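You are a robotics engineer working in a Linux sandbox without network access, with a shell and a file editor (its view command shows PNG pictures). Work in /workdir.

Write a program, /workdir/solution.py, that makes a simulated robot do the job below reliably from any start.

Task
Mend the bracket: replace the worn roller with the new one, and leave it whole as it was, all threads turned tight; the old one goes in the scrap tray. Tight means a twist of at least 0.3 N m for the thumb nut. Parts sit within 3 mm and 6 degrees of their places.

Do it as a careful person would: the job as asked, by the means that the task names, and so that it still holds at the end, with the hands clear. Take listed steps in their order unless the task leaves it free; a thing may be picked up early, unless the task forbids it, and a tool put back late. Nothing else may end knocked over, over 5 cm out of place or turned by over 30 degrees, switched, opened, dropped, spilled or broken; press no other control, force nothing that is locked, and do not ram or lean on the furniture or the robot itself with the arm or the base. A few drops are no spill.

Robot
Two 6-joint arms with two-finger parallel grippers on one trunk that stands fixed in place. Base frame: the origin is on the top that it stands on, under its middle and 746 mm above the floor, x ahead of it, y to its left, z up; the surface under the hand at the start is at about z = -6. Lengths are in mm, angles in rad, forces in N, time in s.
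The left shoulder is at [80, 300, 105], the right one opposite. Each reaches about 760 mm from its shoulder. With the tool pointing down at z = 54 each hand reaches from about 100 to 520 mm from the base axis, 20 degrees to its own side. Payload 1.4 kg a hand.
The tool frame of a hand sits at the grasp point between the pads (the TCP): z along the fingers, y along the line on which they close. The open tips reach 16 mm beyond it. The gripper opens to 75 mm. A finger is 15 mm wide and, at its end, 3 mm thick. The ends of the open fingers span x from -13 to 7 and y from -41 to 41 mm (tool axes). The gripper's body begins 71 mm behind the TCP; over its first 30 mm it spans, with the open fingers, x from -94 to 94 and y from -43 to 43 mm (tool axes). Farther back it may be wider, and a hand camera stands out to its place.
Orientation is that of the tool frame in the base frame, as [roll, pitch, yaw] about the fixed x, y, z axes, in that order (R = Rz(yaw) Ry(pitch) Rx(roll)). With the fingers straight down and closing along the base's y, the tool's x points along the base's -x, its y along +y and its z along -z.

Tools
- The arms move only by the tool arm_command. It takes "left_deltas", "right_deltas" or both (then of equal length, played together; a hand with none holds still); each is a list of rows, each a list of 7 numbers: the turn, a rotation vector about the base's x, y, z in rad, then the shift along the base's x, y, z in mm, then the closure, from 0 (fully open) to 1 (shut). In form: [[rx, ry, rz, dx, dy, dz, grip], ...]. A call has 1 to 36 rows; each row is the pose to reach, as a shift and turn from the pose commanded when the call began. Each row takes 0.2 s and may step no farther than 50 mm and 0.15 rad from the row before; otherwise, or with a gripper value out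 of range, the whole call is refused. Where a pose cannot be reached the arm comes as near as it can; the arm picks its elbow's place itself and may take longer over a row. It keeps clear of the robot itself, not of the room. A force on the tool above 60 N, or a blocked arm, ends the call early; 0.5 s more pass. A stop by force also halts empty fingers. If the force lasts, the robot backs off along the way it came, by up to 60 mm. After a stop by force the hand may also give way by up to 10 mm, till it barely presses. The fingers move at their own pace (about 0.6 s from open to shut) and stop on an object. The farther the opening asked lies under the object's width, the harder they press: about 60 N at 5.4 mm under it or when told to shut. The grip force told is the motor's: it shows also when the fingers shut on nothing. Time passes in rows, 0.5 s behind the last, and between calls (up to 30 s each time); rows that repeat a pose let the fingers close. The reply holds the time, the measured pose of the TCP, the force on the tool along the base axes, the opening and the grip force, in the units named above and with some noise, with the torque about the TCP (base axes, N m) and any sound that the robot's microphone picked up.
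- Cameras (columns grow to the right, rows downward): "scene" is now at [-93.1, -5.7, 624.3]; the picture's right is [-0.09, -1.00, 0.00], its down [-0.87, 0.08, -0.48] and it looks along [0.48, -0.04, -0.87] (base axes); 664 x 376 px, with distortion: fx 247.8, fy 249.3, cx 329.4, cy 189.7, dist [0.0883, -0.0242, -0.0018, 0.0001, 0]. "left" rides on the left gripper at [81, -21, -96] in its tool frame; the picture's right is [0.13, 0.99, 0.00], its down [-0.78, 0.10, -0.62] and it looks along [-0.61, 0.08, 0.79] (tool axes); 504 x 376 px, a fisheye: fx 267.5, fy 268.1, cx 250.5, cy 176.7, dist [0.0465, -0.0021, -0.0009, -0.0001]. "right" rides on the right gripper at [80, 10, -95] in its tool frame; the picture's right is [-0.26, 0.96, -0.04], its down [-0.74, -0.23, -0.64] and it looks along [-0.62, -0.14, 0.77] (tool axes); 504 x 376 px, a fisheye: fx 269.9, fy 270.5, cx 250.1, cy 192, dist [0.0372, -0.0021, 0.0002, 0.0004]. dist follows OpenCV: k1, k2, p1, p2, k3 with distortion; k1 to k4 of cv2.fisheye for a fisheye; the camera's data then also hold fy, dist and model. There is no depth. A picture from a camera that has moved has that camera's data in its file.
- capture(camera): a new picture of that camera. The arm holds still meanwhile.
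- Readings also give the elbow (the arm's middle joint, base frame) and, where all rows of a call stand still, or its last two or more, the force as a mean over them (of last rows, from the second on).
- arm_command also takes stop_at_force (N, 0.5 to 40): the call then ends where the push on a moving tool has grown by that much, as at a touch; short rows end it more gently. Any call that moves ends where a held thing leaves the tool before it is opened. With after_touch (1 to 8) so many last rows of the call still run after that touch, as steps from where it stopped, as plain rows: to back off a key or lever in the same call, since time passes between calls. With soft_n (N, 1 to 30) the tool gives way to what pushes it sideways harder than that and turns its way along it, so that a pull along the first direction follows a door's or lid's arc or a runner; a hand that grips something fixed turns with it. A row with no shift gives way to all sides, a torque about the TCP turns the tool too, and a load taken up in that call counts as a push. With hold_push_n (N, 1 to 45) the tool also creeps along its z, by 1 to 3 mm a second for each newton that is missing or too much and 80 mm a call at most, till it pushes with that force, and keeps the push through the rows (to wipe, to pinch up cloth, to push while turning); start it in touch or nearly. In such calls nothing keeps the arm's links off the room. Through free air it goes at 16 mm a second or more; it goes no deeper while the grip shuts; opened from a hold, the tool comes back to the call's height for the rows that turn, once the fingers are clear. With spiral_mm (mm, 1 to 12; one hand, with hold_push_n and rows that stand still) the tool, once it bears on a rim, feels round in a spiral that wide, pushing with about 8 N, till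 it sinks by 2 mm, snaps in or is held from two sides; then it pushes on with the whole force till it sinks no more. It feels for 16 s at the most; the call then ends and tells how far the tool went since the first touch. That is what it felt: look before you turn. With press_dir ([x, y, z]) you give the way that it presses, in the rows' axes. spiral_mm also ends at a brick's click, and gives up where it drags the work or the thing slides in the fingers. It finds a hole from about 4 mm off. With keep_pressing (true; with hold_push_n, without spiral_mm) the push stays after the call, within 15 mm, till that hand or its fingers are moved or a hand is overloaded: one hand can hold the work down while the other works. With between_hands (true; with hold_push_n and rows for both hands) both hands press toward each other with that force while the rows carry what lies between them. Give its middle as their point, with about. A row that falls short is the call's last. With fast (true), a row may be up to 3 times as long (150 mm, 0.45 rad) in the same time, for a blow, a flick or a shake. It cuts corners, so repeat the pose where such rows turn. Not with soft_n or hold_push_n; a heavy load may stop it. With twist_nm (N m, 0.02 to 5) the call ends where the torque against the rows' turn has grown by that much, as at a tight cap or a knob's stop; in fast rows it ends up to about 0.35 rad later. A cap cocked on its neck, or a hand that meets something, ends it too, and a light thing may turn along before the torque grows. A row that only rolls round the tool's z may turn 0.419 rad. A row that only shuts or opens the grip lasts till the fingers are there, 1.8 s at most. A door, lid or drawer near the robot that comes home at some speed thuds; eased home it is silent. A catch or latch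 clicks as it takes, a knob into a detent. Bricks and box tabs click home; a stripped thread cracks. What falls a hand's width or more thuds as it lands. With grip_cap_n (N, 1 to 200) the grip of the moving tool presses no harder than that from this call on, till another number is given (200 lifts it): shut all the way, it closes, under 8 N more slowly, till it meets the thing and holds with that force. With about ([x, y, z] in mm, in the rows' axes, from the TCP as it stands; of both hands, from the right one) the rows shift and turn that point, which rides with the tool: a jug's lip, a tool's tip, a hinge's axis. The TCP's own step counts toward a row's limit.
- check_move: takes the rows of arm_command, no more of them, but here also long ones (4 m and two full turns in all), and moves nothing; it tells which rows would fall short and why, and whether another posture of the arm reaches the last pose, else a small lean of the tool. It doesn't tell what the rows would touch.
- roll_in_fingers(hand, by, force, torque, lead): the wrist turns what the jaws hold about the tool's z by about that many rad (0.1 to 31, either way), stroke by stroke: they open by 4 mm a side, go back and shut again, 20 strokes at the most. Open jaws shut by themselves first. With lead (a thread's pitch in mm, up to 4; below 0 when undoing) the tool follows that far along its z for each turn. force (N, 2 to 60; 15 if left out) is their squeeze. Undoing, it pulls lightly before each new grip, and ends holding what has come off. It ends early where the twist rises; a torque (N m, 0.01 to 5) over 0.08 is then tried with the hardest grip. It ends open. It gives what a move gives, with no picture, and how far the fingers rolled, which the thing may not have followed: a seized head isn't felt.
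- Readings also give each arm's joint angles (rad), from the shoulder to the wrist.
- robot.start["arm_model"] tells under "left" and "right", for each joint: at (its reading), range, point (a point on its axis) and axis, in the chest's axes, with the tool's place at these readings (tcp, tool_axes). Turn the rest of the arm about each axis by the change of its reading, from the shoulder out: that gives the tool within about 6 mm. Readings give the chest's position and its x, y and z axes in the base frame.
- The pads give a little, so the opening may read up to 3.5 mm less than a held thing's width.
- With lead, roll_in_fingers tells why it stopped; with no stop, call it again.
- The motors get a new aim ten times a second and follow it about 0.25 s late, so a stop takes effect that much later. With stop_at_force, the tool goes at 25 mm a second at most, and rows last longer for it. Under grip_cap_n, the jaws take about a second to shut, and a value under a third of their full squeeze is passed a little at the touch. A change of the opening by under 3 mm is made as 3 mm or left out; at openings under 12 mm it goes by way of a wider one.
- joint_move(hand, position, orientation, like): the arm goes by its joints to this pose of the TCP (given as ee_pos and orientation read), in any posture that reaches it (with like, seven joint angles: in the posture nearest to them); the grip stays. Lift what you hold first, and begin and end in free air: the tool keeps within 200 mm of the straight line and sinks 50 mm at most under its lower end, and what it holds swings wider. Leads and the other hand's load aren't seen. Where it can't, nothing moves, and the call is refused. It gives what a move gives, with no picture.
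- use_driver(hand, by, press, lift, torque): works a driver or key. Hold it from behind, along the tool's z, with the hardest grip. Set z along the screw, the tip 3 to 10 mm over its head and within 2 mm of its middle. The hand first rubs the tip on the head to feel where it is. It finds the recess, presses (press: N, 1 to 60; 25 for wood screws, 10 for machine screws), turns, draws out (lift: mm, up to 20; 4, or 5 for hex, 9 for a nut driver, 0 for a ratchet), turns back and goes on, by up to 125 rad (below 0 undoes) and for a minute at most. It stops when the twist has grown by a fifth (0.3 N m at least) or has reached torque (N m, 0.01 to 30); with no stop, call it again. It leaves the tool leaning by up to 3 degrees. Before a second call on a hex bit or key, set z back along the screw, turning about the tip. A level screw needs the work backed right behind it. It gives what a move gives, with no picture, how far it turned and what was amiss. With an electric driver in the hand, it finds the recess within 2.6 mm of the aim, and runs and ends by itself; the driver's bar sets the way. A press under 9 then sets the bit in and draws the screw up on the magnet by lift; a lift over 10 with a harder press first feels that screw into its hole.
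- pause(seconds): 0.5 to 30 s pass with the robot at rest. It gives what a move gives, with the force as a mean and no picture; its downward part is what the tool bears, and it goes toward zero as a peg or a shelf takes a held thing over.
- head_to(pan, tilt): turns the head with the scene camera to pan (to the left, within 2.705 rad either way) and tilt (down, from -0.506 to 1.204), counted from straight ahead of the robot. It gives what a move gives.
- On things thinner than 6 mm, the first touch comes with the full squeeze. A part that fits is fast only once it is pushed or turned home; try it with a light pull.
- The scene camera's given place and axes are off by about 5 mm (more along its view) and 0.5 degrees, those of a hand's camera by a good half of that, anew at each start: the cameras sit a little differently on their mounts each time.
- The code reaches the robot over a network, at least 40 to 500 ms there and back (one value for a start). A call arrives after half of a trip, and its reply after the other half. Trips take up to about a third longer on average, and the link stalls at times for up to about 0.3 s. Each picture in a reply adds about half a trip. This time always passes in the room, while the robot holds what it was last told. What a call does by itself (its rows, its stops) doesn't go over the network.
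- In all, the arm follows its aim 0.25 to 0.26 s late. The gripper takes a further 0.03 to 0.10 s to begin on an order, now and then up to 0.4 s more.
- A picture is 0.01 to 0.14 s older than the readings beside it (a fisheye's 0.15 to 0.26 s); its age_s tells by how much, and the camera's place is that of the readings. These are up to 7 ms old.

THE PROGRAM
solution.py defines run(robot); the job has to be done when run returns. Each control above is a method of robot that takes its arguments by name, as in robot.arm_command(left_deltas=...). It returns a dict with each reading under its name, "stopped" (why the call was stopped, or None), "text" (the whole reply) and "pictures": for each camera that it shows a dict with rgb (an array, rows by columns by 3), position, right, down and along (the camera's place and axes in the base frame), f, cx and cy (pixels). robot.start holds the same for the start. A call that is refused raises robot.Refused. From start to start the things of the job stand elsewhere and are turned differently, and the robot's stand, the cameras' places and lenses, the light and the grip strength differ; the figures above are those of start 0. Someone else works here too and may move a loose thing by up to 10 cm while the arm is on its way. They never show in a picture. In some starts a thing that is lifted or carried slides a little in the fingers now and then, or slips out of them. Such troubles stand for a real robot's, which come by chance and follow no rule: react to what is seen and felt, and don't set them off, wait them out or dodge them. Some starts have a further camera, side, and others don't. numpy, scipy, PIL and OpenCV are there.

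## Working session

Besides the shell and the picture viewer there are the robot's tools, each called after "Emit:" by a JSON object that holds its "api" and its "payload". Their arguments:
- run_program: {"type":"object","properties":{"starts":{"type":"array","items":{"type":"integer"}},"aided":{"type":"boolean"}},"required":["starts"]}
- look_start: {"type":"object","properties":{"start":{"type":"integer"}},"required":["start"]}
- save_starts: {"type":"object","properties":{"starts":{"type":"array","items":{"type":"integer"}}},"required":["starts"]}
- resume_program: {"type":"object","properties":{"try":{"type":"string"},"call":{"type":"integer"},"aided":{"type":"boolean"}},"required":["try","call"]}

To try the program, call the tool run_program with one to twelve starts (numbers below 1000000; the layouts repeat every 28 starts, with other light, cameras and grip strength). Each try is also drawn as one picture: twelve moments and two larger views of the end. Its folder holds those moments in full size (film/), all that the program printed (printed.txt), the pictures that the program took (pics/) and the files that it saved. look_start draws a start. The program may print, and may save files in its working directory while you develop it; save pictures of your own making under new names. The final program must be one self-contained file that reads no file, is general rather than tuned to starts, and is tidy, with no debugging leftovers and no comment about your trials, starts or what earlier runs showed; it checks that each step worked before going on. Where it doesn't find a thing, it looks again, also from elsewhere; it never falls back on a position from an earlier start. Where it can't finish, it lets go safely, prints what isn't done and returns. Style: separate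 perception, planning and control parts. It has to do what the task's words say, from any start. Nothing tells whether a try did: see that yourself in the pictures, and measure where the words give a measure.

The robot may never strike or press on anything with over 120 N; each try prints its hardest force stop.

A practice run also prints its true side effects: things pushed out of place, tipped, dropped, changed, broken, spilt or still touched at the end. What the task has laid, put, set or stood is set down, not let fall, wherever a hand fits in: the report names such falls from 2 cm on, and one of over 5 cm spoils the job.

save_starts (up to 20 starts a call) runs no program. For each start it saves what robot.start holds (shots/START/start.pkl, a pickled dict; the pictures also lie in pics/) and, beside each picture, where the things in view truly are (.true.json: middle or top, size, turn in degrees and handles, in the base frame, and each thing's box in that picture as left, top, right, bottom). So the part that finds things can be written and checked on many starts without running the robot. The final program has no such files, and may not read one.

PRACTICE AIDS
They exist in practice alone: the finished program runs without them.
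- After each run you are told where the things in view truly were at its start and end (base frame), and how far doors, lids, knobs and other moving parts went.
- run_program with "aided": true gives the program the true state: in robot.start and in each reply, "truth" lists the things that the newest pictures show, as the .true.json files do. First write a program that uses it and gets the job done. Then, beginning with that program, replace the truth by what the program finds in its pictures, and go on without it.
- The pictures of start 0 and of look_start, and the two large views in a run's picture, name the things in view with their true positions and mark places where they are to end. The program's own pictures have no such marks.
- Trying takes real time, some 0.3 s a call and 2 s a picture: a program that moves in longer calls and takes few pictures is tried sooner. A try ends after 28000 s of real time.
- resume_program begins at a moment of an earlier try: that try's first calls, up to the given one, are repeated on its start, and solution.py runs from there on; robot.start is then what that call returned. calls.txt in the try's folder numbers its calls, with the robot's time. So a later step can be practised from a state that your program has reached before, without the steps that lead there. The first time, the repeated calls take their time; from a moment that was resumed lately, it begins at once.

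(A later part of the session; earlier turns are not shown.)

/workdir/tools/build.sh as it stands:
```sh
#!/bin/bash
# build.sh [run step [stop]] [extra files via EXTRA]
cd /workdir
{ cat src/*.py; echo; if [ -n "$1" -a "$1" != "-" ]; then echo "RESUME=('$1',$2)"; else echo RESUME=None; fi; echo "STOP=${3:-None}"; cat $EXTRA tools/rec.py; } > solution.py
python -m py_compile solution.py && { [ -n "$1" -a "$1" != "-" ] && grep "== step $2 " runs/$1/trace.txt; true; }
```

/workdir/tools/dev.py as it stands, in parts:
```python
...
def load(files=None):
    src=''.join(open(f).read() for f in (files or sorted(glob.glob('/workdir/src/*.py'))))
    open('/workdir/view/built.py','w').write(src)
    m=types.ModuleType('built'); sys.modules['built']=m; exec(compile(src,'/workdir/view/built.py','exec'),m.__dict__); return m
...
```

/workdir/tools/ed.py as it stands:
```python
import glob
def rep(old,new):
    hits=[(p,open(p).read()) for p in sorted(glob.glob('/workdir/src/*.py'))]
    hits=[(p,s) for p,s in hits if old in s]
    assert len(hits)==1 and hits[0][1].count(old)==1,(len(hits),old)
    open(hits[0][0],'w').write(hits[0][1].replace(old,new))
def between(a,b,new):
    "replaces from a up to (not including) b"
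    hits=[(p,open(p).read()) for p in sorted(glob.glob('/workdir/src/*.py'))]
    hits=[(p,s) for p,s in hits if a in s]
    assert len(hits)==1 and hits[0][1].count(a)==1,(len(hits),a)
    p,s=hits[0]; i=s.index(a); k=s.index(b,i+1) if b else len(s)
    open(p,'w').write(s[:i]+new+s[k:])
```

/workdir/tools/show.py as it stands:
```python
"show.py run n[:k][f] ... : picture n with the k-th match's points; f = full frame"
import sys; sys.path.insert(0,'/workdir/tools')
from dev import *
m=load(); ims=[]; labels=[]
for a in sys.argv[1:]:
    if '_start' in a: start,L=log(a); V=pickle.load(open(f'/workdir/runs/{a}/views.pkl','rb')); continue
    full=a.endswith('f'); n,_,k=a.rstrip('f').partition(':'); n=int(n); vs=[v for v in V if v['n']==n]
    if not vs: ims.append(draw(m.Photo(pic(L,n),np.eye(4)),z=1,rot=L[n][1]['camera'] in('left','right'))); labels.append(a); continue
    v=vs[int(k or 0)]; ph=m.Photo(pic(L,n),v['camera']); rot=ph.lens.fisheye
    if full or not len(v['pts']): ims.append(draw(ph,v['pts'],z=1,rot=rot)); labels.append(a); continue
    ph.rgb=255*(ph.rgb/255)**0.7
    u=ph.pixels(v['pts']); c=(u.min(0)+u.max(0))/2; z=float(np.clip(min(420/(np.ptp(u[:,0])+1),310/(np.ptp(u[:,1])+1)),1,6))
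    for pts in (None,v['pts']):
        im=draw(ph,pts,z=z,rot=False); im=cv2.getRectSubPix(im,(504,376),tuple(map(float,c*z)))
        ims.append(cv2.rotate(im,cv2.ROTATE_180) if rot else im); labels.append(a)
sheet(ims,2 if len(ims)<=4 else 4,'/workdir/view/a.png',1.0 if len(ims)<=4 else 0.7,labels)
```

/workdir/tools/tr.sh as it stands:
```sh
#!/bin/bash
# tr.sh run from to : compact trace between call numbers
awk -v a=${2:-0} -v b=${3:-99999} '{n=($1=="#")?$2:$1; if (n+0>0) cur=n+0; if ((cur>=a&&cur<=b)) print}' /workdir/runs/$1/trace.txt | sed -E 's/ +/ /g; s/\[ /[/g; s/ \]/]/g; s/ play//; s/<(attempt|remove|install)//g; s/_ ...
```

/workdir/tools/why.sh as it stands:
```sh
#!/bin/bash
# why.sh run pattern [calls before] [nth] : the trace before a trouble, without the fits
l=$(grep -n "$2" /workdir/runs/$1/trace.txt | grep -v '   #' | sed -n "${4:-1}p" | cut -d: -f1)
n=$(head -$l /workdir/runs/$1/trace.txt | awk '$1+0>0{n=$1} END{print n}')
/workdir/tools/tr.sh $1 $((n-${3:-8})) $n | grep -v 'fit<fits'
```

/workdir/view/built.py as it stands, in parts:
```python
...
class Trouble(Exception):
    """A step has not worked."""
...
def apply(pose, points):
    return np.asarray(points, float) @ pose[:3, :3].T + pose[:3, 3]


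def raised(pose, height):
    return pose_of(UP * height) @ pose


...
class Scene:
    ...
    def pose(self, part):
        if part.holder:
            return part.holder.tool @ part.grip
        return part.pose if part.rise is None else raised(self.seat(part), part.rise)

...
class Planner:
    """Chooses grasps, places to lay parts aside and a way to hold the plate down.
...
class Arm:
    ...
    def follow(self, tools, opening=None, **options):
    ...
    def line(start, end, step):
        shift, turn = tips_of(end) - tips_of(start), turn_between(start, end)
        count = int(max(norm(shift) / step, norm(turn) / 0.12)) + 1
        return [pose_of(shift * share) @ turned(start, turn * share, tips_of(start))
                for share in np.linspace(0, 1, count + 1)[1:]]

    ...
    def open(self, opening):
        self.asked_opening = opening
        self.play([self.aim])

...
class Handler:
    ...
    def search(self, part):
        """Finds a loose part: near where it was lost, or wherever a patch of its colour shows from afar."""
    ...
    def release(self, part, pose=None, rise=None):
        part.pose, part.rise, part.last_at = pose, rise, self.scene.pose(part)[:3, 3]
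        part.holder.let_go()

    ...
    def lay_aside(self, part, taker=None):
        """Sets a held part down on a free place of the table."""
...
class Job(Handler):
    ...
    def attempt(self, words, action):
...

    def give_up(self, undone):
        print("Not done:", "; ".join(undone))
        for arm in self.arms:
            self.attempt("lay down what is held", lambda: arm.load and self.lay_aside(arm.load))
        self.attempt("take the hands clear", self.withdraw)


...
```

Emit:
{"api": "run_program", "payload": {"starts": [234,235,236,237,238,239,240,241,242,243,244,245]}}

```text
start 234: the program ran to its end; ended at 1938 s after 1069 calls; force stops 0; side effects: none; picture: runs/041_start234/film.png
truly, at the start (base frame, mm): bracket plate middle [427.0, -210.0, 50.0], turned -76.0 degrees; new roller middle [251.0, -198.0, 10.0], turned 155.0 degrees; roller middle [447.0, -296.0, 33.0], turned -76.0 degrees; nylon spacer middle [406.0, -125.0, 57.0], turned -76.0 degrees; nylon spacer middle [447.0, -296.0, 57.0], turned -76.0 degrees; axle brace middle [427.0, -210.0, 72.0], turned -76.0 degrees; idler arm middle [416.0, -164.0, 88.0], turned -76.0 degrees; damping bush middle [406.0, -125.0, 84.0], turned -76.0 degrees; damping bush middle [447.0, -296.0, 84.0], turned -76.0 degrees; retaining ring middle [406.0, -125.0, 48.0], turned -76.0 degrees; retaining ring middle [447.0, -296.0, 48.0], turned -76.0 degrees; thumb nut middle [406.0, -125.0, 99.0], turned 20.0 degrees; thumb nut middle [447.0, -296.0, 98.0], turned -76.0 degrees; worn roller middle [406.0, -125.0, 33.0], turned -76.0 degrees; scrap top [459.0, 283.0, 3.0], turned -108.0 degrees; scrap tray middle [459.0, 283.0, 13.0], turned -108.0 degrees
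truly, at the end (base frame, mm): bracket plate middle [427.0, -211.0, 50.0], turned -76.0 degrees; new roller middle [407.0, -125.0, 33.0], turned 154.0 degrees; roller middle [448.0, -296.0, 33.0], turned -76.0 degrees; nylon spacer middle [407.0, -125.0, 57.0], turned -159.0 degrees; nylon spacer middle [448.0, -296.0, 57.0], turned -77.0 degrees; axle brace middle [428.0, -211.0, 72.0], turned -76.0 degrees; idler arm middle [416.0, -164.0, 88.0], turned -76.0 degrees; damping bush middle [407.0, -125.0, 84.0], turned -67.0 degrees; damping bush middle [449.0, -296.0, 84.0], turned -108.0 degrees; retaining ring middle [407.0, -125.0, 48.0], turned 9.0 degrees; retaining ring middle [448.0, -296.0, 48.0], turned -76.0 degrees; thumb nut middle [407.0, -125.0, 97.0], turned -25.0 degrees; thumb nut middle [448.0, -296.0, 98.0], turned -136.0 degrees; worn roller middle [465.0, 285.0, 14.0], turned 50.0 degrees; scrap top [459.0, 283.0, 3.0], turned -108.0 degrees; scrap tray middle [459.0, 283.0, 13.0], turned -108.0 degrees
While trying to take off the thumb nut: the hands would be in each other's way
The roller is replaced and both thumb nuts are tight.
['== step 18 take the hands clear call 1068 t 1934.0 size 0.92']
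real 3650 cpu 69

start 235: the program ran to its end; ended at 1729 s after 1108 calls; force stops 0; side effects: none; picture: runs/041_start235/film.png
truly, at the start (base frame, mm): bracket plate middle [381.0, -95.0, 50.0], turned -69.0 degrees; new roller middle [253.0, -230.0, 9.0], turned -78.0 degrees; roller middle [414.0, -181.0, 32.0], turned -69.0 degrees; nylon spacer middle [414.0, -181.0, 58.0], turned -69.0 degrees; axle brace middle [381.0, -95.0, 73.0], turned -69.0 degrees; idler arm middle [362.0, -48.0, 90.0], turned -69.0 degrees; damping bush middle [347.0, -9.0, 86.0], turned -69.0 degrees; damping bush middle [414.0, -181.0, 86.0], turned -69.0 degrees; retaining ring middle [347.0, -9.0, 48.0], turned -69.0 degrees; retaining ring middle [414.0, -181.0, 48.0], turned -69.0 degrees; thumb nut middle [347.0, -9.0, 100.0], turned 91.0 degrees; thumb nut middle [414.0, -181.0, 100.0], turned -69.0 degrees; worn roller middle [347.0, -9.0, 32.0], turned -69.0 degrees; scrap top [413.0, 247.0, 1.0], turned -89.0 degrees; scrap tray middle [413.0, 247.0, 11.0], turned -89.0 degrees; leaflet middle [688.0, -18.0, 128.0], turned -79.0 degrees
truly, at the end (base frame, mm): bracket plate middle [384.0, -96.0, 50.0], turned -67.0 degrees; new roller middle [349.0, -10.0, 32.0], turned -52.0 degrees; roller middle [419.0, -181.0, 32.0], turned -68.0 degrees; nylon spacer middle [348.0, -11.0, 58.0], turned -66.0 degrees; nylon spacer middle [419.0, -181.0, 58.0], turned -68.0 degrees; axle brace middle [384.0, -96.0, 73.0], turned -68.0 degrees; idler arm middle [365.0, -50.0, 90.0], turned -68.0 degrees; damping bush middle [348.0, -11.0, 86.0], turned -67.0 degrees; damping bush middle [419.0, -180.0, 86.0], turned -41.0 degrees; retaining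 ring middle [349.0, -11.0, 48.0], turned 65.0 degrees; retaining ring middle [419.0, -181.0, 48.0], turned -67.0 degrees; thumb nut middle [349.0, -11.0, 100.0], turned -60.0 degrees; thumb nut middle [419.0, -181.0, 100.0], turned -123.0 degrees; worn roller middle [416.0, 248.0, 13.0], turned 36.0 degrees; scrap top [413.0, 247.0, 1.0], turned -89.0 degrees; scrap tray middle [413.0, 247.0, 11.0], turned -89.0 degrees
While trying to take off the thumb nut: the hands would be in each other's way
While trying to take off the thumb nut: the thumb nut slipped out of the fingers
While trying to fit the bush: the bush slipped out of the fingers
The roller is replaced and both thumb nuts are tight.
['== step 18 take the hands clear call 1107 t 1724.9 size 0.96']
real 3271 cpu 73

start 236: the program ran to its end; ended at 1659 s after 999 calls; force stops 0; side effects: none; picture: runs/041_start236/film.png
truly, at the start (base frame, mm): bracket plate middle [330.0, -195.0, 47.0], turned -71.0 degrees; new roller middle [348.0, -445.0, 6.0], turned -167.0 degrees; roller middle [359.0, -281.0, 29.0], turned -71.0 degrees; axle brace middle [330.0, -195.0, 70.0], turned -71.0 degrees; idler arm middle [314.0, -147.0, 87.0], turned -71.0 degrees; damping bush middle [300.0, -108.0, 83.0], turned -71.0 degrees; damping bush middle [359.0, -281.0, 83.0], turned -71.0 degrees; retaining ring middle [300.0, -108.0, 45.0], turned -71.0 degrees; retaining ring middle [359.0, -281.0, 45.0], turned -71.0 degrees; thumb nut middle [300.0, -108.0, 98.0], turned 15.0 degrees; thumb nut middle [359.0, -281.0, 98.0], turned 167.0 degrees; worn roller middle [300.0, -108.0, 29.0], turned -71.0 degrees; scrap top [476.0, 155.0, -1.0], turned -111.0 degrees; scrap tray middle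 [476.0, 155.0, 9.0], turned -111.0 degrees; leaflet middle [635.0, -314.0, 127.0], turned -104.0 degrees
truly, at the end (base frame, mm): bracket plate middle [332.0, -195.0, 47.0], turned -70.0 degrees; new roller middle [301.0, -108.0, 29.0], turned -102.0 degrees; roller middle [364.0, -281.0, 29.0], turned -70.0 degrees; nylon spacer middle [301.0, -108.0, 55.0], turned -71.0 degrees; nylon spacer middle [363.0, -280.0, 55.0], turned -70.0 degrees; axle brace middle [332.0, -195.0, 70.0], turned -70.0 degrees; idler arm middle [314.0, -147.0, 87.0], turned -71.0 degrees; damping bush middle [301.0, -108.0, 83.0], turned -61.0 degrees; damping bush middle [363.0, -280.0, 83.0], turned -84.0 degrees; retaining ring middle [301.0, -109.0, 45.0], turned 33.0 degrees; retaining ring middle [363.0, -281.0, 45.0], turned -70.0 degrees; thumb nut middle [301.0, -109.0, 97.0], turned -172.0 degrees; thumb nut middle [363.0, -281.0, 97.0], turned -161.0 degrees; worn roller middle [493.0, 151.0, 10.0], turned 135.0 degrees; scrap top [476.0, 155.0, -1.0], turned -111.0 degrees; scrap tray middle [476.0, 155.0, 9.0], turned -111.0 degrees
While trying to scrap the worn roller: the worn roller slipped out of the fingers
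While trying to scrap the worn roller: the worn roller slipped out of the fingers
The roller is replaced and both thumb nuts are tight.
['== step 18 take the hands clear call 998 t 1655.4 size 0.961']
real 2879 cpu 68

start 237: the program ran to its end; ended at 2089 s after 1022 calls; force stops 0; side effects: none; picture: runs/041_start237/film.png
truly, at the start (base frame, mm): bracket plate middle [365.0, -240.0, 44.0], turned -142.0 degrees; new roller middle [220.0, -209.0, 3.0], turned -16.0 degrees; roller middle [292.0, -297.0, 26.0], turned -142.0 degrees; axle brace middle [365.0, -240.0, 67.0], turned -142.0 degrees; idler arm middle [406.0, -208.0, 85.0], turned -142.0 degrees; damping bush middle [439.0, -183.0, 81.0], turned -142.0 degrees; damping bush middle [292.0, -297.0, 81.0], turned -142.0 degrees; retaining ring middle [439.0, -183.0, 42.0], turned -142.0 degrees; retaining ring middle [292.0, -297.0, 42.0], turned -142.0 degrees; thumb nut middle [439.0, -183.0, 97.0], turned -32.0 degrees; thumb nut middle [292.0, -297.0, 96.0], turned 175.0 degrees; worn roller middle [439.0, -183.0, 26.0], turned -142.0 degrees; scrap top [542.0, 174.0, -5.0], turned -120.0 degrees; scrap tray middle [542.0, 174.0, 4.0], turned -120.0 degrees; leaflet middle [642.0, -228.0, 134.0], turned -105.0 degrees; drum belt box middle [569.0, -694.0, 31.0], turned -75.0 degrees
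truly, at the end (base frame, mm): bracket plate middle [364.0, -238.0, 44.0], turned -143.0 degrees; new roller middle [438.0, -182.0, 26.0], turned -29.0 degrees; roller middle [290.0, -295.0, 26.0], turned -143.0 degrees; nylon spacer middle [290.0, -295.0, 52.0], turned -143.0 degrees; axle brace middle [364.0, -239.0, 67.0], turned -143.0 degrees; idler arm middle [405.0, -209.0, 85.0], turned -143.0 degrees; damping bush middle [438.0, -183.0, 80.0], turned -132.0 degrees; damping bush middle [290.0, -295.0, 81.0], turned -170.0 degrees; retaining ring middle [438.0, -182.0, 42.0], turned -41.0 degrees; retaining ring middle [290.0, -295.0, 42.0], turned -143.0 degrees; thumb nut middle [438.0, -182.0, 95.0], turned 154.0 degrees; thumb nut middle [290.0, -295.0, 95.0], turned -173.0 degrees; worn roller middle [547.0, 175.0, 6.0], turned -17.0 degrees; scrap top [542.0, 174.0, -5.0], turned -120.0 degrees; scrap tray middle [542.0, 174.0, 4.0], turned -120.0 degrees; leaflet middle [642.0, -228.0, 134.0], turned -105.0 degrees
The roller is replaced and both thumb nuts are tight.
['== step 18 take the hands clear call 1021 t 2083.7 size 0.97']
real 3875 cpu 62

start 238: the program ran to its end; ended at 1747 s after 1055 calls; force stops 0; side effects: none; picture: runs/041_start238/film.png
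truly, at the start (base frame, mm): bracket plate middle [419.0, -121.0, 43.0], turned -51.0 degrees; new roller middle [299.0, -294.0, 4.0], turned 73.0 degrees; roller middle [474.0, -190.0, 26.0], turned -51.0 degrees; nylon spacer middle [364.0, -52.0, 51.0], turned -51.0 degrees; nylon spacer middle [474.0, -190.0, 51.0], turned -51.0 degrees; axle brace middle [419.0, -121.0, 65.0], turned -51.0 degrees; idler arm middle [389.0, -84.0, 82.0], turned -51.0 degrees; damping bush middle [364.0, -52.0, 77.0], turned -51.0 degrees; damping bush middle [474.0, -190.0, 78.0], turned -51.0 degrees; retaining ring middle [364.0, -52.0, 41.0], turned -51.0 degrees; retaining ring middle [474.0, -190.0, 41.0], turned -51.0 degrees; thumb nut middle [364.0, -52.0, 91.0], turned -51.0 degrees; thumb nut middle [474.0, -190.0, 93.0], turned 116.0 degrees; worn roller middle [364.0, -52.0, 26.0], turned -51.0 degrees; scrap top [277.0, 208.0, -3.0], turned -72.0 degrees; scrap tray middle [277.0, 208.0, 6.0], turned -72.0 degrees
truly, at the end (base frame, mm): bracket plate middle [420.0, -123.0, 43.0], turned -52.0 degrees; new roller middle [366.0, -54.0, 26.0], turned 113.0 degrees; roller middle [475.0, -192.0, 26.0], turned -52.0 degrees; nylon spacer middle [366.0, -54.0, 51.0], turned -84.0 degrees; nylon spacer middle [474.0, -192.0, 51.0], turned -52.0 degrees; axle brace middle [420.0, -123.0, 65.0], turned -52.0 degrees; idler arm middle [389.0, -85.0, 82.0], turned -51.0 degrees; damping bush middle [365.0, -54.0, 77.0], turned -60.0 degrees; damping bush middle [475.0, -191.0, 78.0], turned -43.0 degrees; retaining ring middle [365.0, -54.0, 41.0], turned 72.0 degrees; retaining ring middle [475.0, -192.0, 41.0], turned -52.0 degrees; thumb nut middle [365.0,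 -54.0, 91.0], turned 88.0 degrees; thumb nut middle [475.0, -192.0, 91.0], turned -5.0 degrees; worn roller middle [283.0, 208.0, 8.0], turned 46.0 degrees; scrap top [277.0, 208.0, -3.0], turned -72.0 degrees; scrap tray middle [277.0, 208.0, 6.0], turned -72.0 degrees
While trying to take off the thumb nut: the thumb nut slipped out of the fingers
While trying to fit the idler arm: the idler arm slipped out of the fingers
The roller is replaced and both thumb nuts are tight.
['== step 18 take the hands clear call 1054 t 1742.8 size 0.92']
real 3121 cpu 182

start 239: the program ran to its end; ended at 1495 s after 957 calls; force stops 0; side effects: none; picture: runs/041_start239/film.png
truly, at the start (base frame, mm): bracket plate middle [249.0, -73.0, 46.0], turned -145.0 degrees; new roller middle [323.0, -541.0, 6.0], turned -78.0 degrees; roller middle [175.0, -124.0, 29.0], turned -145.0 degrees; axle brace middle [249.0, -73.0, 69.0], turned -145.0 degrees; idler arm middle [289.0, -45.0, 86.0], turned -145.0 degrees; damping bush middle [322.0, -22.0, 81.0], turned -145.0 degrees; retaining ring middle [175.0, -124.0, 44.0], turned -145.0 degrees; thumb nut middle [322.0, -22.0, 97.0], turned 71.0 degrees; thumb nut middle [175.0, -124.0, 95.0], turned -145.0 degrees; worn roller middle [322.0, -22.0, 29.0], turned -145.0 degrees; scrap top [392.0, 258.0, -1.0], turned -76.0 degrees; scrap tray middle [392.0, 258.0, 9.0], turned -76.0 degrees; leaflet middle [596.0, -214.0, 125.0], turned -83.0 degrees; drum belt box middle [728.0, -522.0, 38.0], turned -48.0 degrees
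truly, at the end (base frame, mm): bracket plate middle [249.0, -72.0, 46.0], turned -145.0 degrees; new roller middle [322.0, -20.0, 29.0], turned 16.0 degrees; roller middle [176.0, -123.0, 29.0], turned -145.0 degrees; nylon spacer middle [176.0, -123.0, 54.0], turned -145.0 degrees; axle brace middle [248.0, -72.0, 69.0], turned -145.0 degrees; idler arm middle [288.0, -44.0, 85.0], turned -145.0 degrees; damping bush middle [321.0, -21.0, 81.0], turned 134.0 degrees; damping bush middle [176.0, -123.0, 81.0], turned -147.0 degrees; retaining ring middle [322.0, -21.0, 44.0], turned 6.0 degrees; retaining ring middle [176.0, -123.0, 44.0], turned -145.0 degrees; thumb nut middle [322.0, -21.0, 95.0], turned 150.0 degrees; thumb nut middle [176.0, -123.0, 95.0], turned 123.0 degrees; worn roller middle [397.0, 258.0, 10.0], turned -42.0 degrees; scrap top [392.0, 258.0, -1.0], turned -76.0 degrees; scrap tray middle [392.0, 258.0, 9.0], turned -76.0 degrees; leaflet middle [596.0, -214.0, 125.0], turned -83.0 degrees
The roller is replaced and both thumb nuts are tight.
['== step 18 take the hands clear call 956 t 1490.9 size 0.940']
real 2934 cpu 63

start 240: the program ran to its end; ended at 1980 s after 1106 calls; force stops 0; side effects: none; picture: runs/041_start240/film.png
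truly, at the start (base frame, mm): bracket plate middle [333.0, -116.0, 48.0], turned -162.0 degrees; new roller middle [289.0, -514.0, 9.0], turned 162.0 degrees; roller middle [249.0, -142.0, 31.0], turned -162.0 degrees; nylon spacer middle [417.0, -89.0, 55.0], turned -162.0 degrees; nylon spacer middle [249.0, -142.0, 55.0], turned -162.0 degrees; axle brace middle [333.0, -116.0, 70.0], turned -162.0 degrees; idler arm middle [379.0, -101.0, 87.0], turned -162.0 degrees; damping bush middle [417.0, -89.0, 83.0], turned -162.0 degrees; damping bush middle [249.0, -142.0, 83.0], turned -162.0 degrees; retaining ring middle [417.0, -89.0, 46.0], turned -162.0 degrees; retaining ring middle [249.0, -142.0, 46.0], turned -162.0 degrees; thumb nut middle [417.0, -89.0, 96.0], turned -9.0 degrees; thumb nut middle [249.0, -142.0, 98.0], turned 73.0 degrees; worn roller middle [417.0, -89.0, 31.0], turned -162.0 degrees; scrap top [469.0, 156.0, 1.0], turned -101.0 degrees; scrap tray middle [469.0, 156.0, 10.0], turned -101.0 degrees
truly, at the end (base frame, mm): bracket plate middle [332.0, -111.0, 48.0], turned -164.0 degrees; new roller middle [417.0, -86.0, 31.0], turned -125.0 degrees; roller middle [247.0, -136.0, 31.0], turned -164.0 degrees; nylon spacer middle [247.0, -135.0, 55.0], turned -164.0 degrees; axle brace middle [332.0, -111.0, 70.0], turned -164.0 degrees; idler arm middle [379.0, -98.0, 87.0], turned -164.0 degrees; damping bush middle [416.0, -86.0, 82.0], turned -172.0 degrees; damping bush middle [247.0, -135.0, 83.0], turned -151.0 degrees; retaining ring middle [417.0, -86.0, 46.0], turned -46.0 degrees; retaining ring middle [247.0, -136.0, 46.0], turned -164.0 degrees; thumb nut middle [417.0, -86.0, 96.0], turned 154.0 degrees; thumb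 nut middle [247.0, -136.0, 96.0], turned -120.0 degrees; worn roller middle [477.0, 152.0, 12.0], turned -1.0 degrees; scrap top [469.0, 157.0, 1.0], turned -101.0 degrees; scrap tray middle [469.0, 157.0, 10.0], turned -101.0 degrees; leaflet middle [637.0, -321.0, 128.0], turned -90.0 degrees
While trying to take off the axle brace: the axle brace slipped out of the fingers
The roller is replaced and both thumb nuts are tight.
['== step 18 take the hands clear call 1105 t 1975.6 size 0.92']
real 3821 cpu 79

start 241: the program ran to its end; ended at 1416 s after 948 calls; force stops 0; side effects: none; picture: runs/041_start241/film.png
truly, at the start (base frame, mm): bracket plate middle [254.0, -55.0, 45.0], turned -28.0 degrees; new roller middle [369.0, -222.0, 5.0], turned 61.0 degrees; roller middle [333.0, -97.0, 28.0], turned -28.0 degrees; nylon spacer middle [333.0, -97.0, 53.0], turned -28.0 degrees; axle brace middle [254.0, -55.0, 68.0], turned -28.0 degrees; idler arm middle [211.0, -33.0, 85.0], turned -28.0 degrees; damping bush middle [175.0, -14.0, 80.0], turned -28.0 degrees; damping bush middle [333.0, -97.0, 80.0], turned -28.0 degrees; retaining ring middle [175.0, -14.0, 43.0], turned -28.0 degrees; retaining ring middle [333.0, -97.0, 43.0], turned -28.0 degrees; thumb nut middle [175.0, -14.0, 95.0], turned 99.0 degrees; thumb nut middle [333.0, -97.0, 95.0], turned 23.0 degrees; worn roller middle [175.0, -14.0, 28.0], turned -28.0 degrees; scrap top [490.0, 247.0, -2.0], turned -82.0 degrees; scrap tray middle [490.0, 247.0, 7.0], turned -82.0 degrees; leaflet middle [594.0, -79.0, 120.0], turned -94.0 degrees
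truly, at the end (base frame, mm): bracket plate middle [254.0, -56.0, 45.0], turned -28.0 degrees; new roller middle [175.0, -15.0, 28.0], turned 98.0 degrees; roller middle [333.0, -98.0, 28.0], turned -28.0 degrees; nylon spacer middle [175.0, -15.0, 53.0], turned -30.0 degrees; nylon spacer middle [334.0, -98.0, 53.0], turned -28.0 degrees; axle brace middle [255.0, -57.0, 68.0], turned -28.0 degrees; idler arm middle [212.0, -34.0, 84.0], turned -28.0 degrees; damping bush middle [175.0, -15.0, 80.0], turned -57.0 degrees; damping bush middle [333.0, -98.0, 80.0], turned -58.0 degrees; retaining ring middle [175.0, -15.0, 43.0], turned 76.0 degrees; retaining ring middle [334.0, -98.0, 43.0], turned -28.0 degrees; thumb nut middle [175.0, -15.0, 94.0], turned -68.0 degrees; thumb nut middle [334.0, -98.0, 94.0], turned -143.0 degrees; worn roller middle [494.0, 246.0, 9.0], turned 67.0 degrees; scrap top [490.0, 247.0, -2.0], turned -82.0 degrees; scrap tray middle [490.0, 247.0, 7.0], turned -82.0 degrees
The roller is replaced and both thumb nuts are tight.
['== step 18 take the hands clear call 947 t 1411.6 size 0.945']
real 2533 cpu 68

start 242: the program ran to its end; ended at 1880 s after 1043 calls; force stops 0; side effects: none; picture: runs/041_start242/film.png
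truly, at the start (base frame, mm): bracket plate middle [391.0, -235.0, 50.0], turned -61.0 degrees; new roller middle [692.0, -365.0, 8.0], turned -135.0 degrees; roller middle [437.0, -317.0, 32.0], turned -61.0 degrees; axle brace middle [391.0, -235.0, 74.0], turned -61.0 degrees; idler arm middle [365.0, -189.0, 92.0], turned -61.0 degrees; damping bush middle [344.0, -152.0, 87.0], turned -61.0 degrees; damping bush middle [437.0, -317.0, 87.0], turned -61.0 degrees; retaining ring middle [344.0, -152.0, 48.0], turned -61.0 degrees; retaining ring middle [437.0, -317.0, 48.0], turned -61.0 degrees; thumb nut middle [344.0, -152.0, 102.0], turned 57.0 degrees; thumb nut middle [437.0, -317.0, 103.0], turned -137.0 degrees; worn roller middle [344.0, -152.0, 32.0], turned -61.0 degrees; scrap top [235.0, 182.0, 0.0], turned -36.0 degrees; scrap tray middle [235.0, 182.0, 10.0], turned -36.0 degrees; leaflet middle [541.0, 32.0, 133.0], turned -33.0 degrees
truly, at the end (base frame, mm): bracket plate middle [391.0, -234.0, 50.0], turned -61.0 degrees; new roller middle [345.0, -151.0, 32.0], turned -137.0 degrees; roller middle [437.0, -317.0, 32.0], turned -61.0 degrees; nylon spacer middle [345.0, -151.0, 58.0], turned -45.0 degrees; nylon spacer middle [437.0, -317.0, 58.0], turned -61.0 degrees; axle brace middle [391.0, -235.0, 74.0], turned -61.0 degrees; idler arm middle [366.0, -189.0, 92.0], turned -61.0 degrees; damping bush middle [345.0, -151.0, 87.0], turned -44.0 degrees; damping bush middle [437.0, -316.0, 87.0], turned -90.0 degrees; retaining ring middle [345.0, -151.0, 48.0], turned -59.0 degrees; retaining ring middle [437.0, -317.0, 48.0], turned -61.0 degrees; thumb nut middle [345.0, -151.0, 102.0], turned 5.0 degrees; thumb nut middle [437.0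, -317.0, 102.0], turned 38.0 degrees; worn roller middle [240.0, 180.0, 12.0], turned 32.0 degrees; scrap top [234.0, 182.0, 0.0], turned -36.0 degrees; scrap tray middle [234.0, 182.0, 10.0], turned -36.0 degrees
The roller is replaced and both thumb nuts are tight.
['== step 18 take the hands clear call 1042 t 1875.2 size 0.99']
real 3568 cpu 71

start 243: the program ran to its end; ended at 1609 s after 948 calls; force stops 0; side effects: none; picture: runs/041_start243/film.png
truly, at the start (base frame, mm): bracket plate middle [320.0, -123.0, 48.0], turned -80.0 degrees; new roller middle [404.0, -357.0, 8.0], turned -69.0 degrees; roller middle [336.0, -211.0, 31.0], turned -80.0 degrees; nylon spacer middle [304.0, -34.0, 56.0], turned -80.0 degrees; axle brace middle [320.0, -123.0, 71.0], turned -80.0 degrees; idler arm middle [311.0, -74.0, 88.0], turned -80.0 degrees; damping bush middle [304.0, -34.0, 83.0], turned -80.0 degrees; damping bush middle [336.0, -211.0, 83.0], turned -80.0 degrees; retaining ring middle [304.0, -34.0, 46.0], turned -80.0 degrees; retaining ring middle [336.0, -211.0, 46.0], turned -80.0 degrees; thumb nut middle [304.0, -34.0, 97.0], turned -80.0 degrees; thumb nut middle [336.0, -211.0, 97.0], turned -80.0 degrees; worn roller middle [304.0, -34.0, 31.0], turned -80.0 degrees; scrap top [483.0, 239.0, 1.0], turned -99.0 degrees; scrap tray middle [483.0, 239.0, 10.0], turned -99.0 degrees; leaflet middle [662.0, -284.0, 126.0], turned -84.0 degrees
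truly, at the end (base frame, mm): bracket plate middle [320.0, -122.0, 48.0], turned -80.0 degrees; new roller middle [304.0, -34.0, 31.0], turned -12.0 degrees; roller middle [336.0, -211.0, 31.0], turned -80.0 degrees; nylon spacer middle [304.0, -34.0, 56.0], turned -53.0 degrees; nylon spacer middle [336.0, -211.0, 56.0], turned -79.0 degrees; axle brace middle [321.0, -122.0, 71.0], turned -80.0 degrees; idler arm middle [312.0, -74.0, 88.0], turned -80.0 degrees; damping bush middle [304.0, -33.0, 83.0], turned -70.0 degrees; damping bush middle [337.0, -210.0, 83.0], turned -81.0 degrees; retaining ring middle [304.0, -34.0, 46.0], turned -5.0 degrees; retaining ring middle [336.0, -211.0, 46.0], turned -80.0 degrees; thumb nut middle [304.0, -34.0, 97.0], turned -71.0 degrees; thumb nut middle [336.0, -211.0, 97.0], turned -52.0 degrees; worn roller middle [495.0, 238.0, 12.0], turned 19.0 degrees; scrap top [483.0, 239.0, 1.0], turned -99.0 degrees; scrap tray middle [483.0, 239.0, 10.0], turned -99.0 degrees
The roller is replaced and both thumb nuts are tight.
['== step 18 take the hands clear call 947 t 1604.7 size 0.941']
real 3033 cpu 58

start 244: the program ran to its end; ended at 2218 s after 1195 calls; force stops 0; side effects: none; picture: runs/041_start244/film.png
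truly, at the start (base frame, mm): bracket plate middle [416.0, -154.0, 50.0], turned -109.0 degrees; new roller middle [493.0, -460.0, 10.0], turned 112.0 degrees; roller middle [388.0, -237.0, 33.0], turned -109.0 degrees; axle brace middle [416.0, -154.0, 72.0], turned -109.0 degrees; idler arm middle [432.0, -108.0, 89.0], turned -109.0 degrees; damping bush middle [444.0, -70.0, 85.0], turned -109.0 degrees; damping bush middle [388.0, -237.0, 85.0], turned -109.0 degrees; retaining ring middle [444.0, -70.0, 48.0], turned -109.0 degrees; retaining ring middle [388.0, -237.0, 48.0], turned -109.0 degrees; thumb nut middle [444.0, -70.0, 98.0], turned -109.0 degrees; thumb nut middle [388.0, -237.0, 100.0], turned 154.0 degrees; worn roller middle [444.0, -70.0, 33.0], turned -109.0 degrees; scrap top [519.0, 198.0, 3.0], turned -82.0 degrees; scrap tray middle [519.0, 198.0, 14.0], turned -82.0 degrees; leaflet middle [679.0, -181.0, 136.0], turned -90.0 degrees
truly, at the end (base frame, mm): bracket plate middle [415.0, -153.0, 50.0], turned -109.0 degrees; new roller middle [444.0, -69.0, 33.0], turned 164.0 degrees; roller middle [387.0, -237.0, 33.0], turned -109.0 degrees; nylon spacer middle [443.0, -69.0, 57.0], turned -123.0 degrees; nylon spacer middle [387.0, -237.0, 57.0], turned -108.0 degrees; axle brace middle [415.0, -153.0, 72.0], turned -109.0 degrees; idler arm middle [431.0, -107.0, 89.0], turned -108.0 degrees; damping bush middle [444.0, -70.0, 85.0], turned -115.0 degrees; damping bush middle [387.0, -236.0, 85.0], turned -153.0 degrees; retaining ring middle [444.0, -69.0, 48.0], turned -161.0 degrees; retaining ring middle [387.0, -237.0, 48.0], turned -109.0 degrees; thumb nut middle [444.0, -69.0, 98.0], turned -154.0 degrees; thumb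 nut middle [387.0, -237.0, 98.0], turned -177.0 degrees; worn roller middle [525.0, 201.0, 15.0], turned 63.0 degrees; scrap top [519.0, 198.0, 3.0], turned -82.0 degrees; scrap tray middle [519.0, 198.0, 14.0], turned -82.0 degrees
While trying to take off the thumb nut: the bracket isn't where it was
While trying to fit the bush: the bush slipped out of the fingers
The roller is replaced and both thumb nuts are tight.
['== step 18 take the hands clear call 1194 t 2213.0 size 0.93']
real 4234 cpu 91

start 245: the program ran to its end; ended at 1659 s after 1052 calls; force stops 0; side effects: none; picture: runs/041_start245/film.png
truly, at the start (base frame, mm): bracket plate middle [375.0, -153.0, 49.0], turned -121.0 degrees; new roller middle [144.0, -389.0, 8.0], turned 128.0 degrees; roller middle [329.0, -230.0, 31.0], turned -121.0 degrees; axle brace middle [375.0, -153.0, 71.0], turned -121.0 degrees; idler arm middle [400.0, -111.0, 88.0], turned -121.0 degrees; damping bush middle [420.0, -76.0, 83.0], turned -121.0 degrees; damping bush middle [329.0, -230.0, 84.0], turned -121.0 degrees; retaining ring middle [420.0, -76.0, 47.0], turned -121.0 degrees; retaining ring middle [329.0, -230.0, 47.0], turned -121.0 degrees; thumb nut middle [420.0, -76.0, 97.0], turned -121.0 degrees; thumb nut middle [329.0, -230.0, 99.0], turned 6.0 degrees; worn roller middle [420.0, -76.0, 31.0], turned -121.0 degrees; scrap top [497.0, 273.0, 1.0], turned -84.0 degrees; scrap tray middle [497.0, 273.0, 11.0], turned -84.0 degrees; leaflet middle [641.0, -82.0, 129.0], turned -101.0 degrees; drum belt box middle [538.0, -596.0, 26.0], turned -142.0 degrees
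truly, at the end (base frame, mm): bracket plate middle [375.0, -153.0, 49.0], turned -121.0 degrees; new roller middle [420.0, -76.0, 31.0], turned 99.0 degrees; roller middle [328.0, -229.0, 31.0], turned -121.0 degrees; nylon spacer middle [328.0, -229.0, 56.0], turned -121.0 degrees; axle brace middle [375.0, -153.0, 71.0], turned -121.0 degrees; idler arm middle [400.0, -111.0, 88.0], turned -121.0 degrees; damping bush middle [421.0, -76.0, 83.0], turned -130.0 degrees; damping bush middle [329.0, -229.0, 83.0], turned -122.0 degrees; retaining ring middle [421.0, -76.0, 47.0], turned -18.0 degrees; retaining ring middle [328.0, -229.0, 47.0], turned -121.0 degrees; thumb nut middle [421.0, -76.0, 97.0], turned -110.0 degrees; thumb nut middle [328.0, -229.0, 97.0], turned -105.0 degrees; worn roller middle [519.0, 275.0, 12.0], turned -19.0 degrees; scrap top [497.0, 273.0, 1.0], turned -84.0 degrees; scrap tray middle [497.0, 273.0, 11.0], turned -84.0 degrees; drum belt box middle [538.0, -596.0, 26.0], turned -142.0 degrees
While trying to take off the thumb nut: the bracket isn't where it was
The roller is replaced and both thumb nuts are tight.
['== step 18 take the hands clear call 1051 t 1655.0 size 0.94']
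real 2974 cpu 82
```

```bash
cd /workdir && cat > tools/torques.py <<'E'
import sys,glob,re
for d in sorted(glob.glob(f'/workdir/runs/{sys.argv[1]}_*')):
    out=[];cur=[]
    for l in open(d+'/trace.txt'):
        if '<tighten' in l: cur.append(float(re.search(r'Tz (\S+)',l)[1]))
        elif cur and ' play ' in l: out.append((len(cur),cur[-3:])); cur=[]
    heard=set(re.findall(r"heard[^']*",open(d+'/trace.txt').read()))
    print(d[-3:],out,[h[:60] for h in heard])
E
python tools/torques.py 041 | cut -c1-260; for r in 244 245; do tools/why.sh 041_start$r "isn't where" 3 | cut -c1-170 | tail -9; echo; done; grep -n "== step [89] " runs/041_start236/trace.txt | cut -c1-80
```

```text
234 [(13, [0.43, 0.48, 0.57]), (17, [0.52, 0.51, 0.57])] ['heard: pop', 'heard: snap']
235 [(14, [0.5, 0.5, 0.56]), (19, [0.51, 0.6, 0.74])] ['heard: pop', 'heard: snap']
236 [(12, [0.52, 0.54, 0.57]), (10, [0.46, 0.53, 0.55])] ['heard: pop', 'heard: snap', 'heard: thud']
237 [(16, [0.49, 0.49, 0.54]), (16, [0.46, 0.5, 0.56])] ['heard: pop', 'heard: snap']
238 [(16, [0.48, 0.52, 0.54]), (15, [0.47, 0.51, 0.58])] ['heard: pop', 'heard: snap', 'heard: thud']
239 [(24, [0.5, 0.52, 0.54]), (29, [0.52, 0.54, 0.59])] ['heard: pop', 'heard: snap']
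240 [(25, [0.52, 0.51, 0.53]), (18, [0.48, 0.53, 0.55])] ['heard: pop', 'heard: snap']
241 [(15, [0.44, 0.56, 0.54]), (17, [0.49, 0.52, 0.51])] ['heard: pop', 'heard: snap']
242 [(13, [0.49, 0.48, 0.59]), (23, [0.53, 0.56, 0.6])] ['heard: pop', 'heard: snap']
243 [(16, [0.47, 0.52, 0.55]), (16, [0.51, 0.52, 0.56])] ['heard: pop', 'heard: snap']
244 [(15, [0.47, 0.52, 0.53]), (17, [0.49, 0.56, 0.5])] ['heard: pop', 'heard: snap']
245 [(15, [0.48, 0.53, 0.51]), (17, [0.47, 0.58, 0.59])] ['heard: pop', 'heard: snap']
 43 match [bracket] n=235 q=0.57 [-4.1 -0.5 -5. 0.1 -0.2 0.9]
 43 match [bracket] n=234 q=0.57 [-4.2 -1.3 -4.9 0.1 -0.1 1.4]
 43 match [bracket] n=234 q=0.56 [-4.2 -1.3 -4.9 0.1 -0.1 1.5]
 44 match [find_bracket<follow_bracket] n=556 q=0.63 [2. -1.9 5.4 -0.2 -0.4 0.2]
 44 match [find_bracket<follow_bracket] n=556 q=0.63 [2.6 -1.5 5.5 -0.2 -0.4 17.2]
 44 match [find_bracket<follow_bracket] n=555 q=0.63 [1.4 -2.2 5.3 -0.2 -0.3 -16.8]
 44 match [find_bracket<follow_bracket] n=557 q=0.63 [3.1 -1. 5.6 -0.2 -0.5 34.2]
 44 match [find_bracket<follow_bracket] n=679 q=0.39 [10.8 18.8 6.3 -0.1 0.1 -17.1]
While trying to take off the thumb nut: the bracket isn't where it was

 29 match [find_bracket<follow_bracket] n=101 q=0.33 [-3.9 15.8 -9.9 -0.1 0.8 2.4]
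 29 match [find_bracket<follow_bracket] n=329 q=0.23 [-37.1 0.8 6.8 0.3 -0.2 -13.]
 29 match [find_bracket<follow_bracket] n=303 q=0.22 [15.6 68. -25. -0. 0.8 -5.4]
 30 match [find_bracket<follow_bracket] n=797 q=0.85 [-1.5 7.6 2.3 0.2 0. 0.1]
 30 match [find_bracket<follow_bracket] n=796 q=0.86 [-3.2 6.4 2. 0.2 0. 17.1]
 30 match [find_bracket<follow_bracket] n=796 q=0.86 [0.1 8.6 2.9 0.2 0. -17.]
 30 match [find_bracket<follow_bracket] n=802 q=0.30 [-15.6 67.2 -3.3 -0.3 0. -4.9]
 30 match [find_bracket<follow_bracket] n=792 q=0.44 [19.6 37. -2.3 0.4 0.2 -12.6]
While trying to take off the thumb nut: the bracket isn't where it was

398:== step 8 scrap the worn roller call 395 t 666.0 size 0.9638 bracket [ 331.4
498:== step 9 fit the new roller call 487 t 797.3 size 0.9635 bracket [ 332.82 -
```

```bash
cd /workdir && W=140 tools/tr.sh 041_start236 395 487 | grep -v -e ' match ' -e settle -e '\[move<pick' -e 'check_move' | tail -32; W=140 tools/tr.sh 041_start245 21 29 | head -12;  W=140 tools/tr.sh 041_start244 24 43 | grep match
```

```text
 440 [travel<look_from<look_at] r tips [-240.1 -139.3 145.3] F [1.2, -0.6, 0.2] Tz 0.01 g 0.0 o 74.8
 441 spot worn roller True [129.8 -7.5 0.6]
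 442 [travel<go_to_rest<make_way] r tips [73.3 -116.8 187.1] F [0.4, 1.0, 0.2] Tz 0.02 g 0.1 o 74.8
 444 [travel<pick_up<fetch] l tips [-254.5 -128.6 88.6] F [0.3, -0.6, 0.3] Tz 0.02 g 0.0 o 74.8
 445 spot worn roller True [129.2 -5.7 -0.4]
 447 spot worn roller True [129.6 -5.9 -1.]
 451 [shut<grip<pick_up] l tips [-257.2 -129.6 12.5] F [0.3, 0.4, 0.8] Tz 0.0 g 21.8 o 51.7
 # 453 arm_command ['heard: thud', 'stopped in row 17 (left hand): the held thing left the tool; the commanded pose is now the measured one'
 454 [open<let_go<_command] l tips [-369.1 127.8 147.3] F [0.4, -0.4, 0.0] Tz -0.03 g 0.1 o 67.1
While trying to scrap the worn roller: the worn roller slipped out of the fingers
 456 [travel<look_from<look_at] l tips [-369.6 127.3 145.7] F [0.3, -0.2, 0.1] Tz 0.01 g 0.1 o 67.1
 457 [travel<look_from<look_at] l tips [-384. 111.7 145.4] F [0.9, -0.7, 1.2] Tz 0.03 g 0.1 o 75.0
 458 spot worn roller True [261.5 158. 1.1]
 460 [travel<pick_up<fetch] l tips [-368.6 56.8 89.7] F [0.1, 0.6, 0.6] Tz 0.02 g 0.1 o 75.0
 461 spot worn roller True [261.1 158. 0.7]
 463 spot worn roller True [266.9 146.6 0.4]
 465 [move<travel<pick_up] l tips [-371.4 57.2 134.2] F [-1.5, 0.1, -0.7] Tz 0.01 g 0.1 o 69.3
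 466 [travel<pick_up<fetch] l tips [-356.3 59.4 89.5] F [-0.2, -0.5, 0.0] Tz 0.0 g 0.1 o 75.0
 467 spot worn roller True [266.5 145.1 0.3]
 469 spot worn roller True [266.9 144.9 0.3]
 475 [shut<grip<pick_up] l tips [-355.5 58. 13.1] F [0.0, 0.4, -0.1] Tz 0.0 g 21.2 o 53.2
 477 [travel<lay_in_tray<scrap] l tips [-293. 283.6 141.2] F [1.1, -0.4, 0.8] Tz 0.05 g 20.7 o 53.0 part [-290.3 286.9 129.2]
 479 [move<lay_in_tray<scrap] l tips [-281.9 279.4 144.8] F [-3.4, 0.5, -2.3] Tz 0.03 g 21.7 o 53.0 part [-279.1 282.8 132.8]
 480 [move<set_down<lay_in_tray] l tips [-280.1 278.4 33.9] F [2.6, -0.8, 0.1] Tz 0.0 g 20.1 o 53.0 part [-279.2 279.4 21.3]
 481 gauge True l tips [-280. 277.9 33.5] F [2.6, -0.8, 0.1] Tz 0.0 g 20.1 o 53.0 part [-279.1 279.3 20.1]
 482 [move<set_down<lay_in_tray] l tips [-280.4 279.3 24.8] F [4.0, -0.9, 0.9] Tz 0.01 g 21.2 o 53.0 part [-279.7 280.3 11.4]
 483 [move<set_down<lay_in_tray] l tips [-279.4 278.9 19.] F [0.0, 0.0, 1.4] Tz 0.01 g 21.2 o 53.0 part [-278.7 279.9 5.6]
 484 [move<set_down<lay_in_tray] l tips [-279.2 278.6 19.3] F [1.7, -0.7, 1.8] Tz -0.02 g 20.7 o 53.0 part [-278.5 279.7 5.9]
 485 [open<let_go<release] l tips [-279.7 278.2 18.7] F [-0.5, 0.1, 0.3] Tz 0.0 g 0.0 o 67.1
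 486 [move<set_down<lay_in_tray] l tips [-280.3 276.3 59.8] F [3.9, -1.2, 0.6] Tz 0.0 g 0.1 o 67.1
 487 spot worn roller True [491.7 149.6 5.2]
== step 9 fit the new roller call 487 t 797.3 size 0.9635 bracket [332.82 -195.22 -69.7]
 21 [travel<look_from<look_around] r tips [427.5 -42.6 190.1] F [-0.2, -1.1, 0.6] Tz -0.03 g 0.0 o 75.1
 23 match [fit<fits] n=103 q=0.15 [14.9 5.4 0. -0. 0. -0.]
 23 match [fit<fits] n=103 q=0.16 [14.2 4.1 3.4 -20.5 3.2 -0.]
 23 match [fit<fits] n=142 q=0.14 [-3.6 -3.3 0. -5.6 0. 10.6]
 23 match [fit<fits] n=132 q=0.15 [8.4 -12.5 0.6 9.6 -0. -10.4]
 23 match [fit<fits] n=142 q=0.05 [1.3 10.5 0.4 -9.1 -0. 27.7]
 23 match [fit<fits] n=142 q=0.14 [3.6 3.3 0. 5.7 0. 10.6]
 23 match [fit<fits] n=132 q=0.15 [-8.4 12.5 0.6 -9.7 -0. -10.6]
 23 match [fit<fits] n=96 q=0.15 [-6. 18. 1. -18.7 -0. -16.1]
 23 match [fit<fits] n=142 q=0.05 [-1.3 -10.5 0.4 9.2 -0. 27.6]
 23 spot new roller False 
 23 spot new roller False 
 38 match [bracket] n=182 q=0.85 [4. -0.9 13. 0.6 1.2 -1.4]
 40 match [bracket] n=158 q=0.88 [2.6 -1.1 0.4 0.1 -0.1 -0.2]
 43 match [bracket] n=235 q=0.57 [-4.1 -0.5 -5. 0.1 -0.2 0.9]
 43 match [bracket] n=234 q=0.57 [-4.2 -1.3 -4.9 0.1 -0.1 1.4]
 43 match [bracket] n=234 q=0.56 [-4.2 -1.3 -4.9 0.1 -0.1 1.5]
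```

```bash
cd /workdir && W=150 tools/tr.sh 041_start245 24 28 | grep -v 'fit<fits' | head; python tools/show.py 041_start244 43:0 >/dev/null; cp view/a.png view/b.png; python tools/show.py 041_start245 28:0 28:2 > /dev/null; python - <<'E'
import cv2,numpy as np
a,b=cv2.imread('/workdir/view/a.png'),cv2.imread('/workdir/view/b.png'); h=420
cv2.imwrite('/workdir/view/a.png',np.hstack([cv2.resize(x,(int(x.shape[1]*h/x.shape[0]),h)) for x in (b,a)]))
E
```

```text
 24 [travel<go_to_rest<make_way] r tips [200.2 -28.1 191.] F [0.6, 0.6, -0.1] Tz 0.01 g 0.0 o 75.1
 26 [travel<go_to_rest<make_way] r tips [356. -4.8 191.4] F [0.1, -0.7, 0.8] Tz 0.0 g 0.1 o 75.1
 27 [travel<hover<touch_plate] l tips [98.5 -96.8 161.4] F [0.4, 0.7, 0.8] Tz 0.0 g 0.0 o 75.1
 28 match [bracket] n=39 q=0.97 [-29.5 1.5 -3.4 -0.1 3.6 0.8]
 28 match [bracket] n=36 q=1.00 [-19.9 11.1 -18.6 -2.2 3.1 -1.2]
 28 match [bracket] n=430 q=0.16 [135.1 -33.6 8.3 0.9 2.7 -32.1]
```

View /workdir/view/a.png

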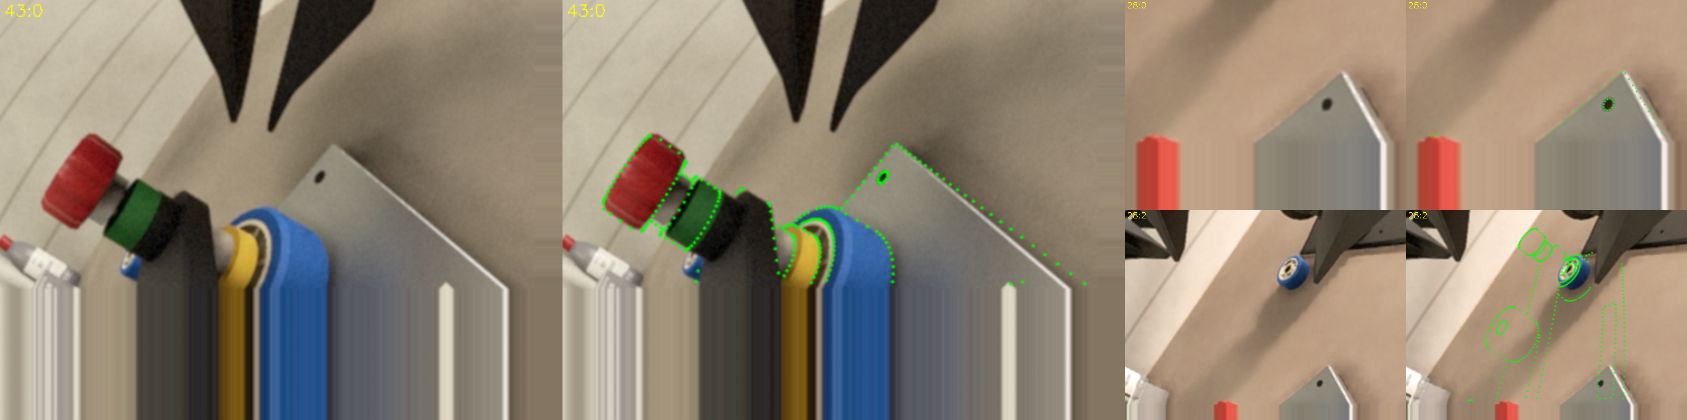

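```bash
cd /workdir && rm -rf /tmp/src_041 && cp -r src /tmp/src_041 && python - <<'E'
import sys; sys.path.insert(0,'tools')
from ed import *
rep('''    def give_up(self, undone):
        print("Not done:", "; ".join(undone))
        for arm in self.arms:
            self.attempt("lay down what is held", lambda: arm.load and self.lay_aside(arm.load))
''','''    def unload(self, arm):
        """Lowers what a hand holds till it touches something, and lets it go there."""
        height = apply(self.scene.pose(arm.load), arm.load.kind.hull * self.scene.size)[:, 2].min()
        with contextlib.suppress(Trouble):
            arm.follow(arm.line(arm.goal, raised(arm.goal, -height - 4), 5), stop_at_force=8)
        if arm.load:
            self.release(arm.load)

    def give_up(self, undone):
        print("Not done:", "; ".join(undone))
        for arm in self.arms:
            self.attempt("lay aside what is held", lambda: arm.load and self.lay_aside(arm.load))
            self.attempt("let go of what is held", lambda: arm.load and self.unload(arm))
''')
E
python tools/unused.py; cat > /tmp/x.py <<'E'
def _np(s,*a,**k): raise Trouble('no free place (forced)')
Planner.parking=_np
E
EXTRA=/tmp/x.py tools/build.sh 041_start241 0
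```

```text
unused ['_', '__init__', 'run']
2425 lines; long: []
== step 0 take off the thumb nut call 23 t 35.2 size 0.9391 bracket [251.85 -56.42 -27.78]
```

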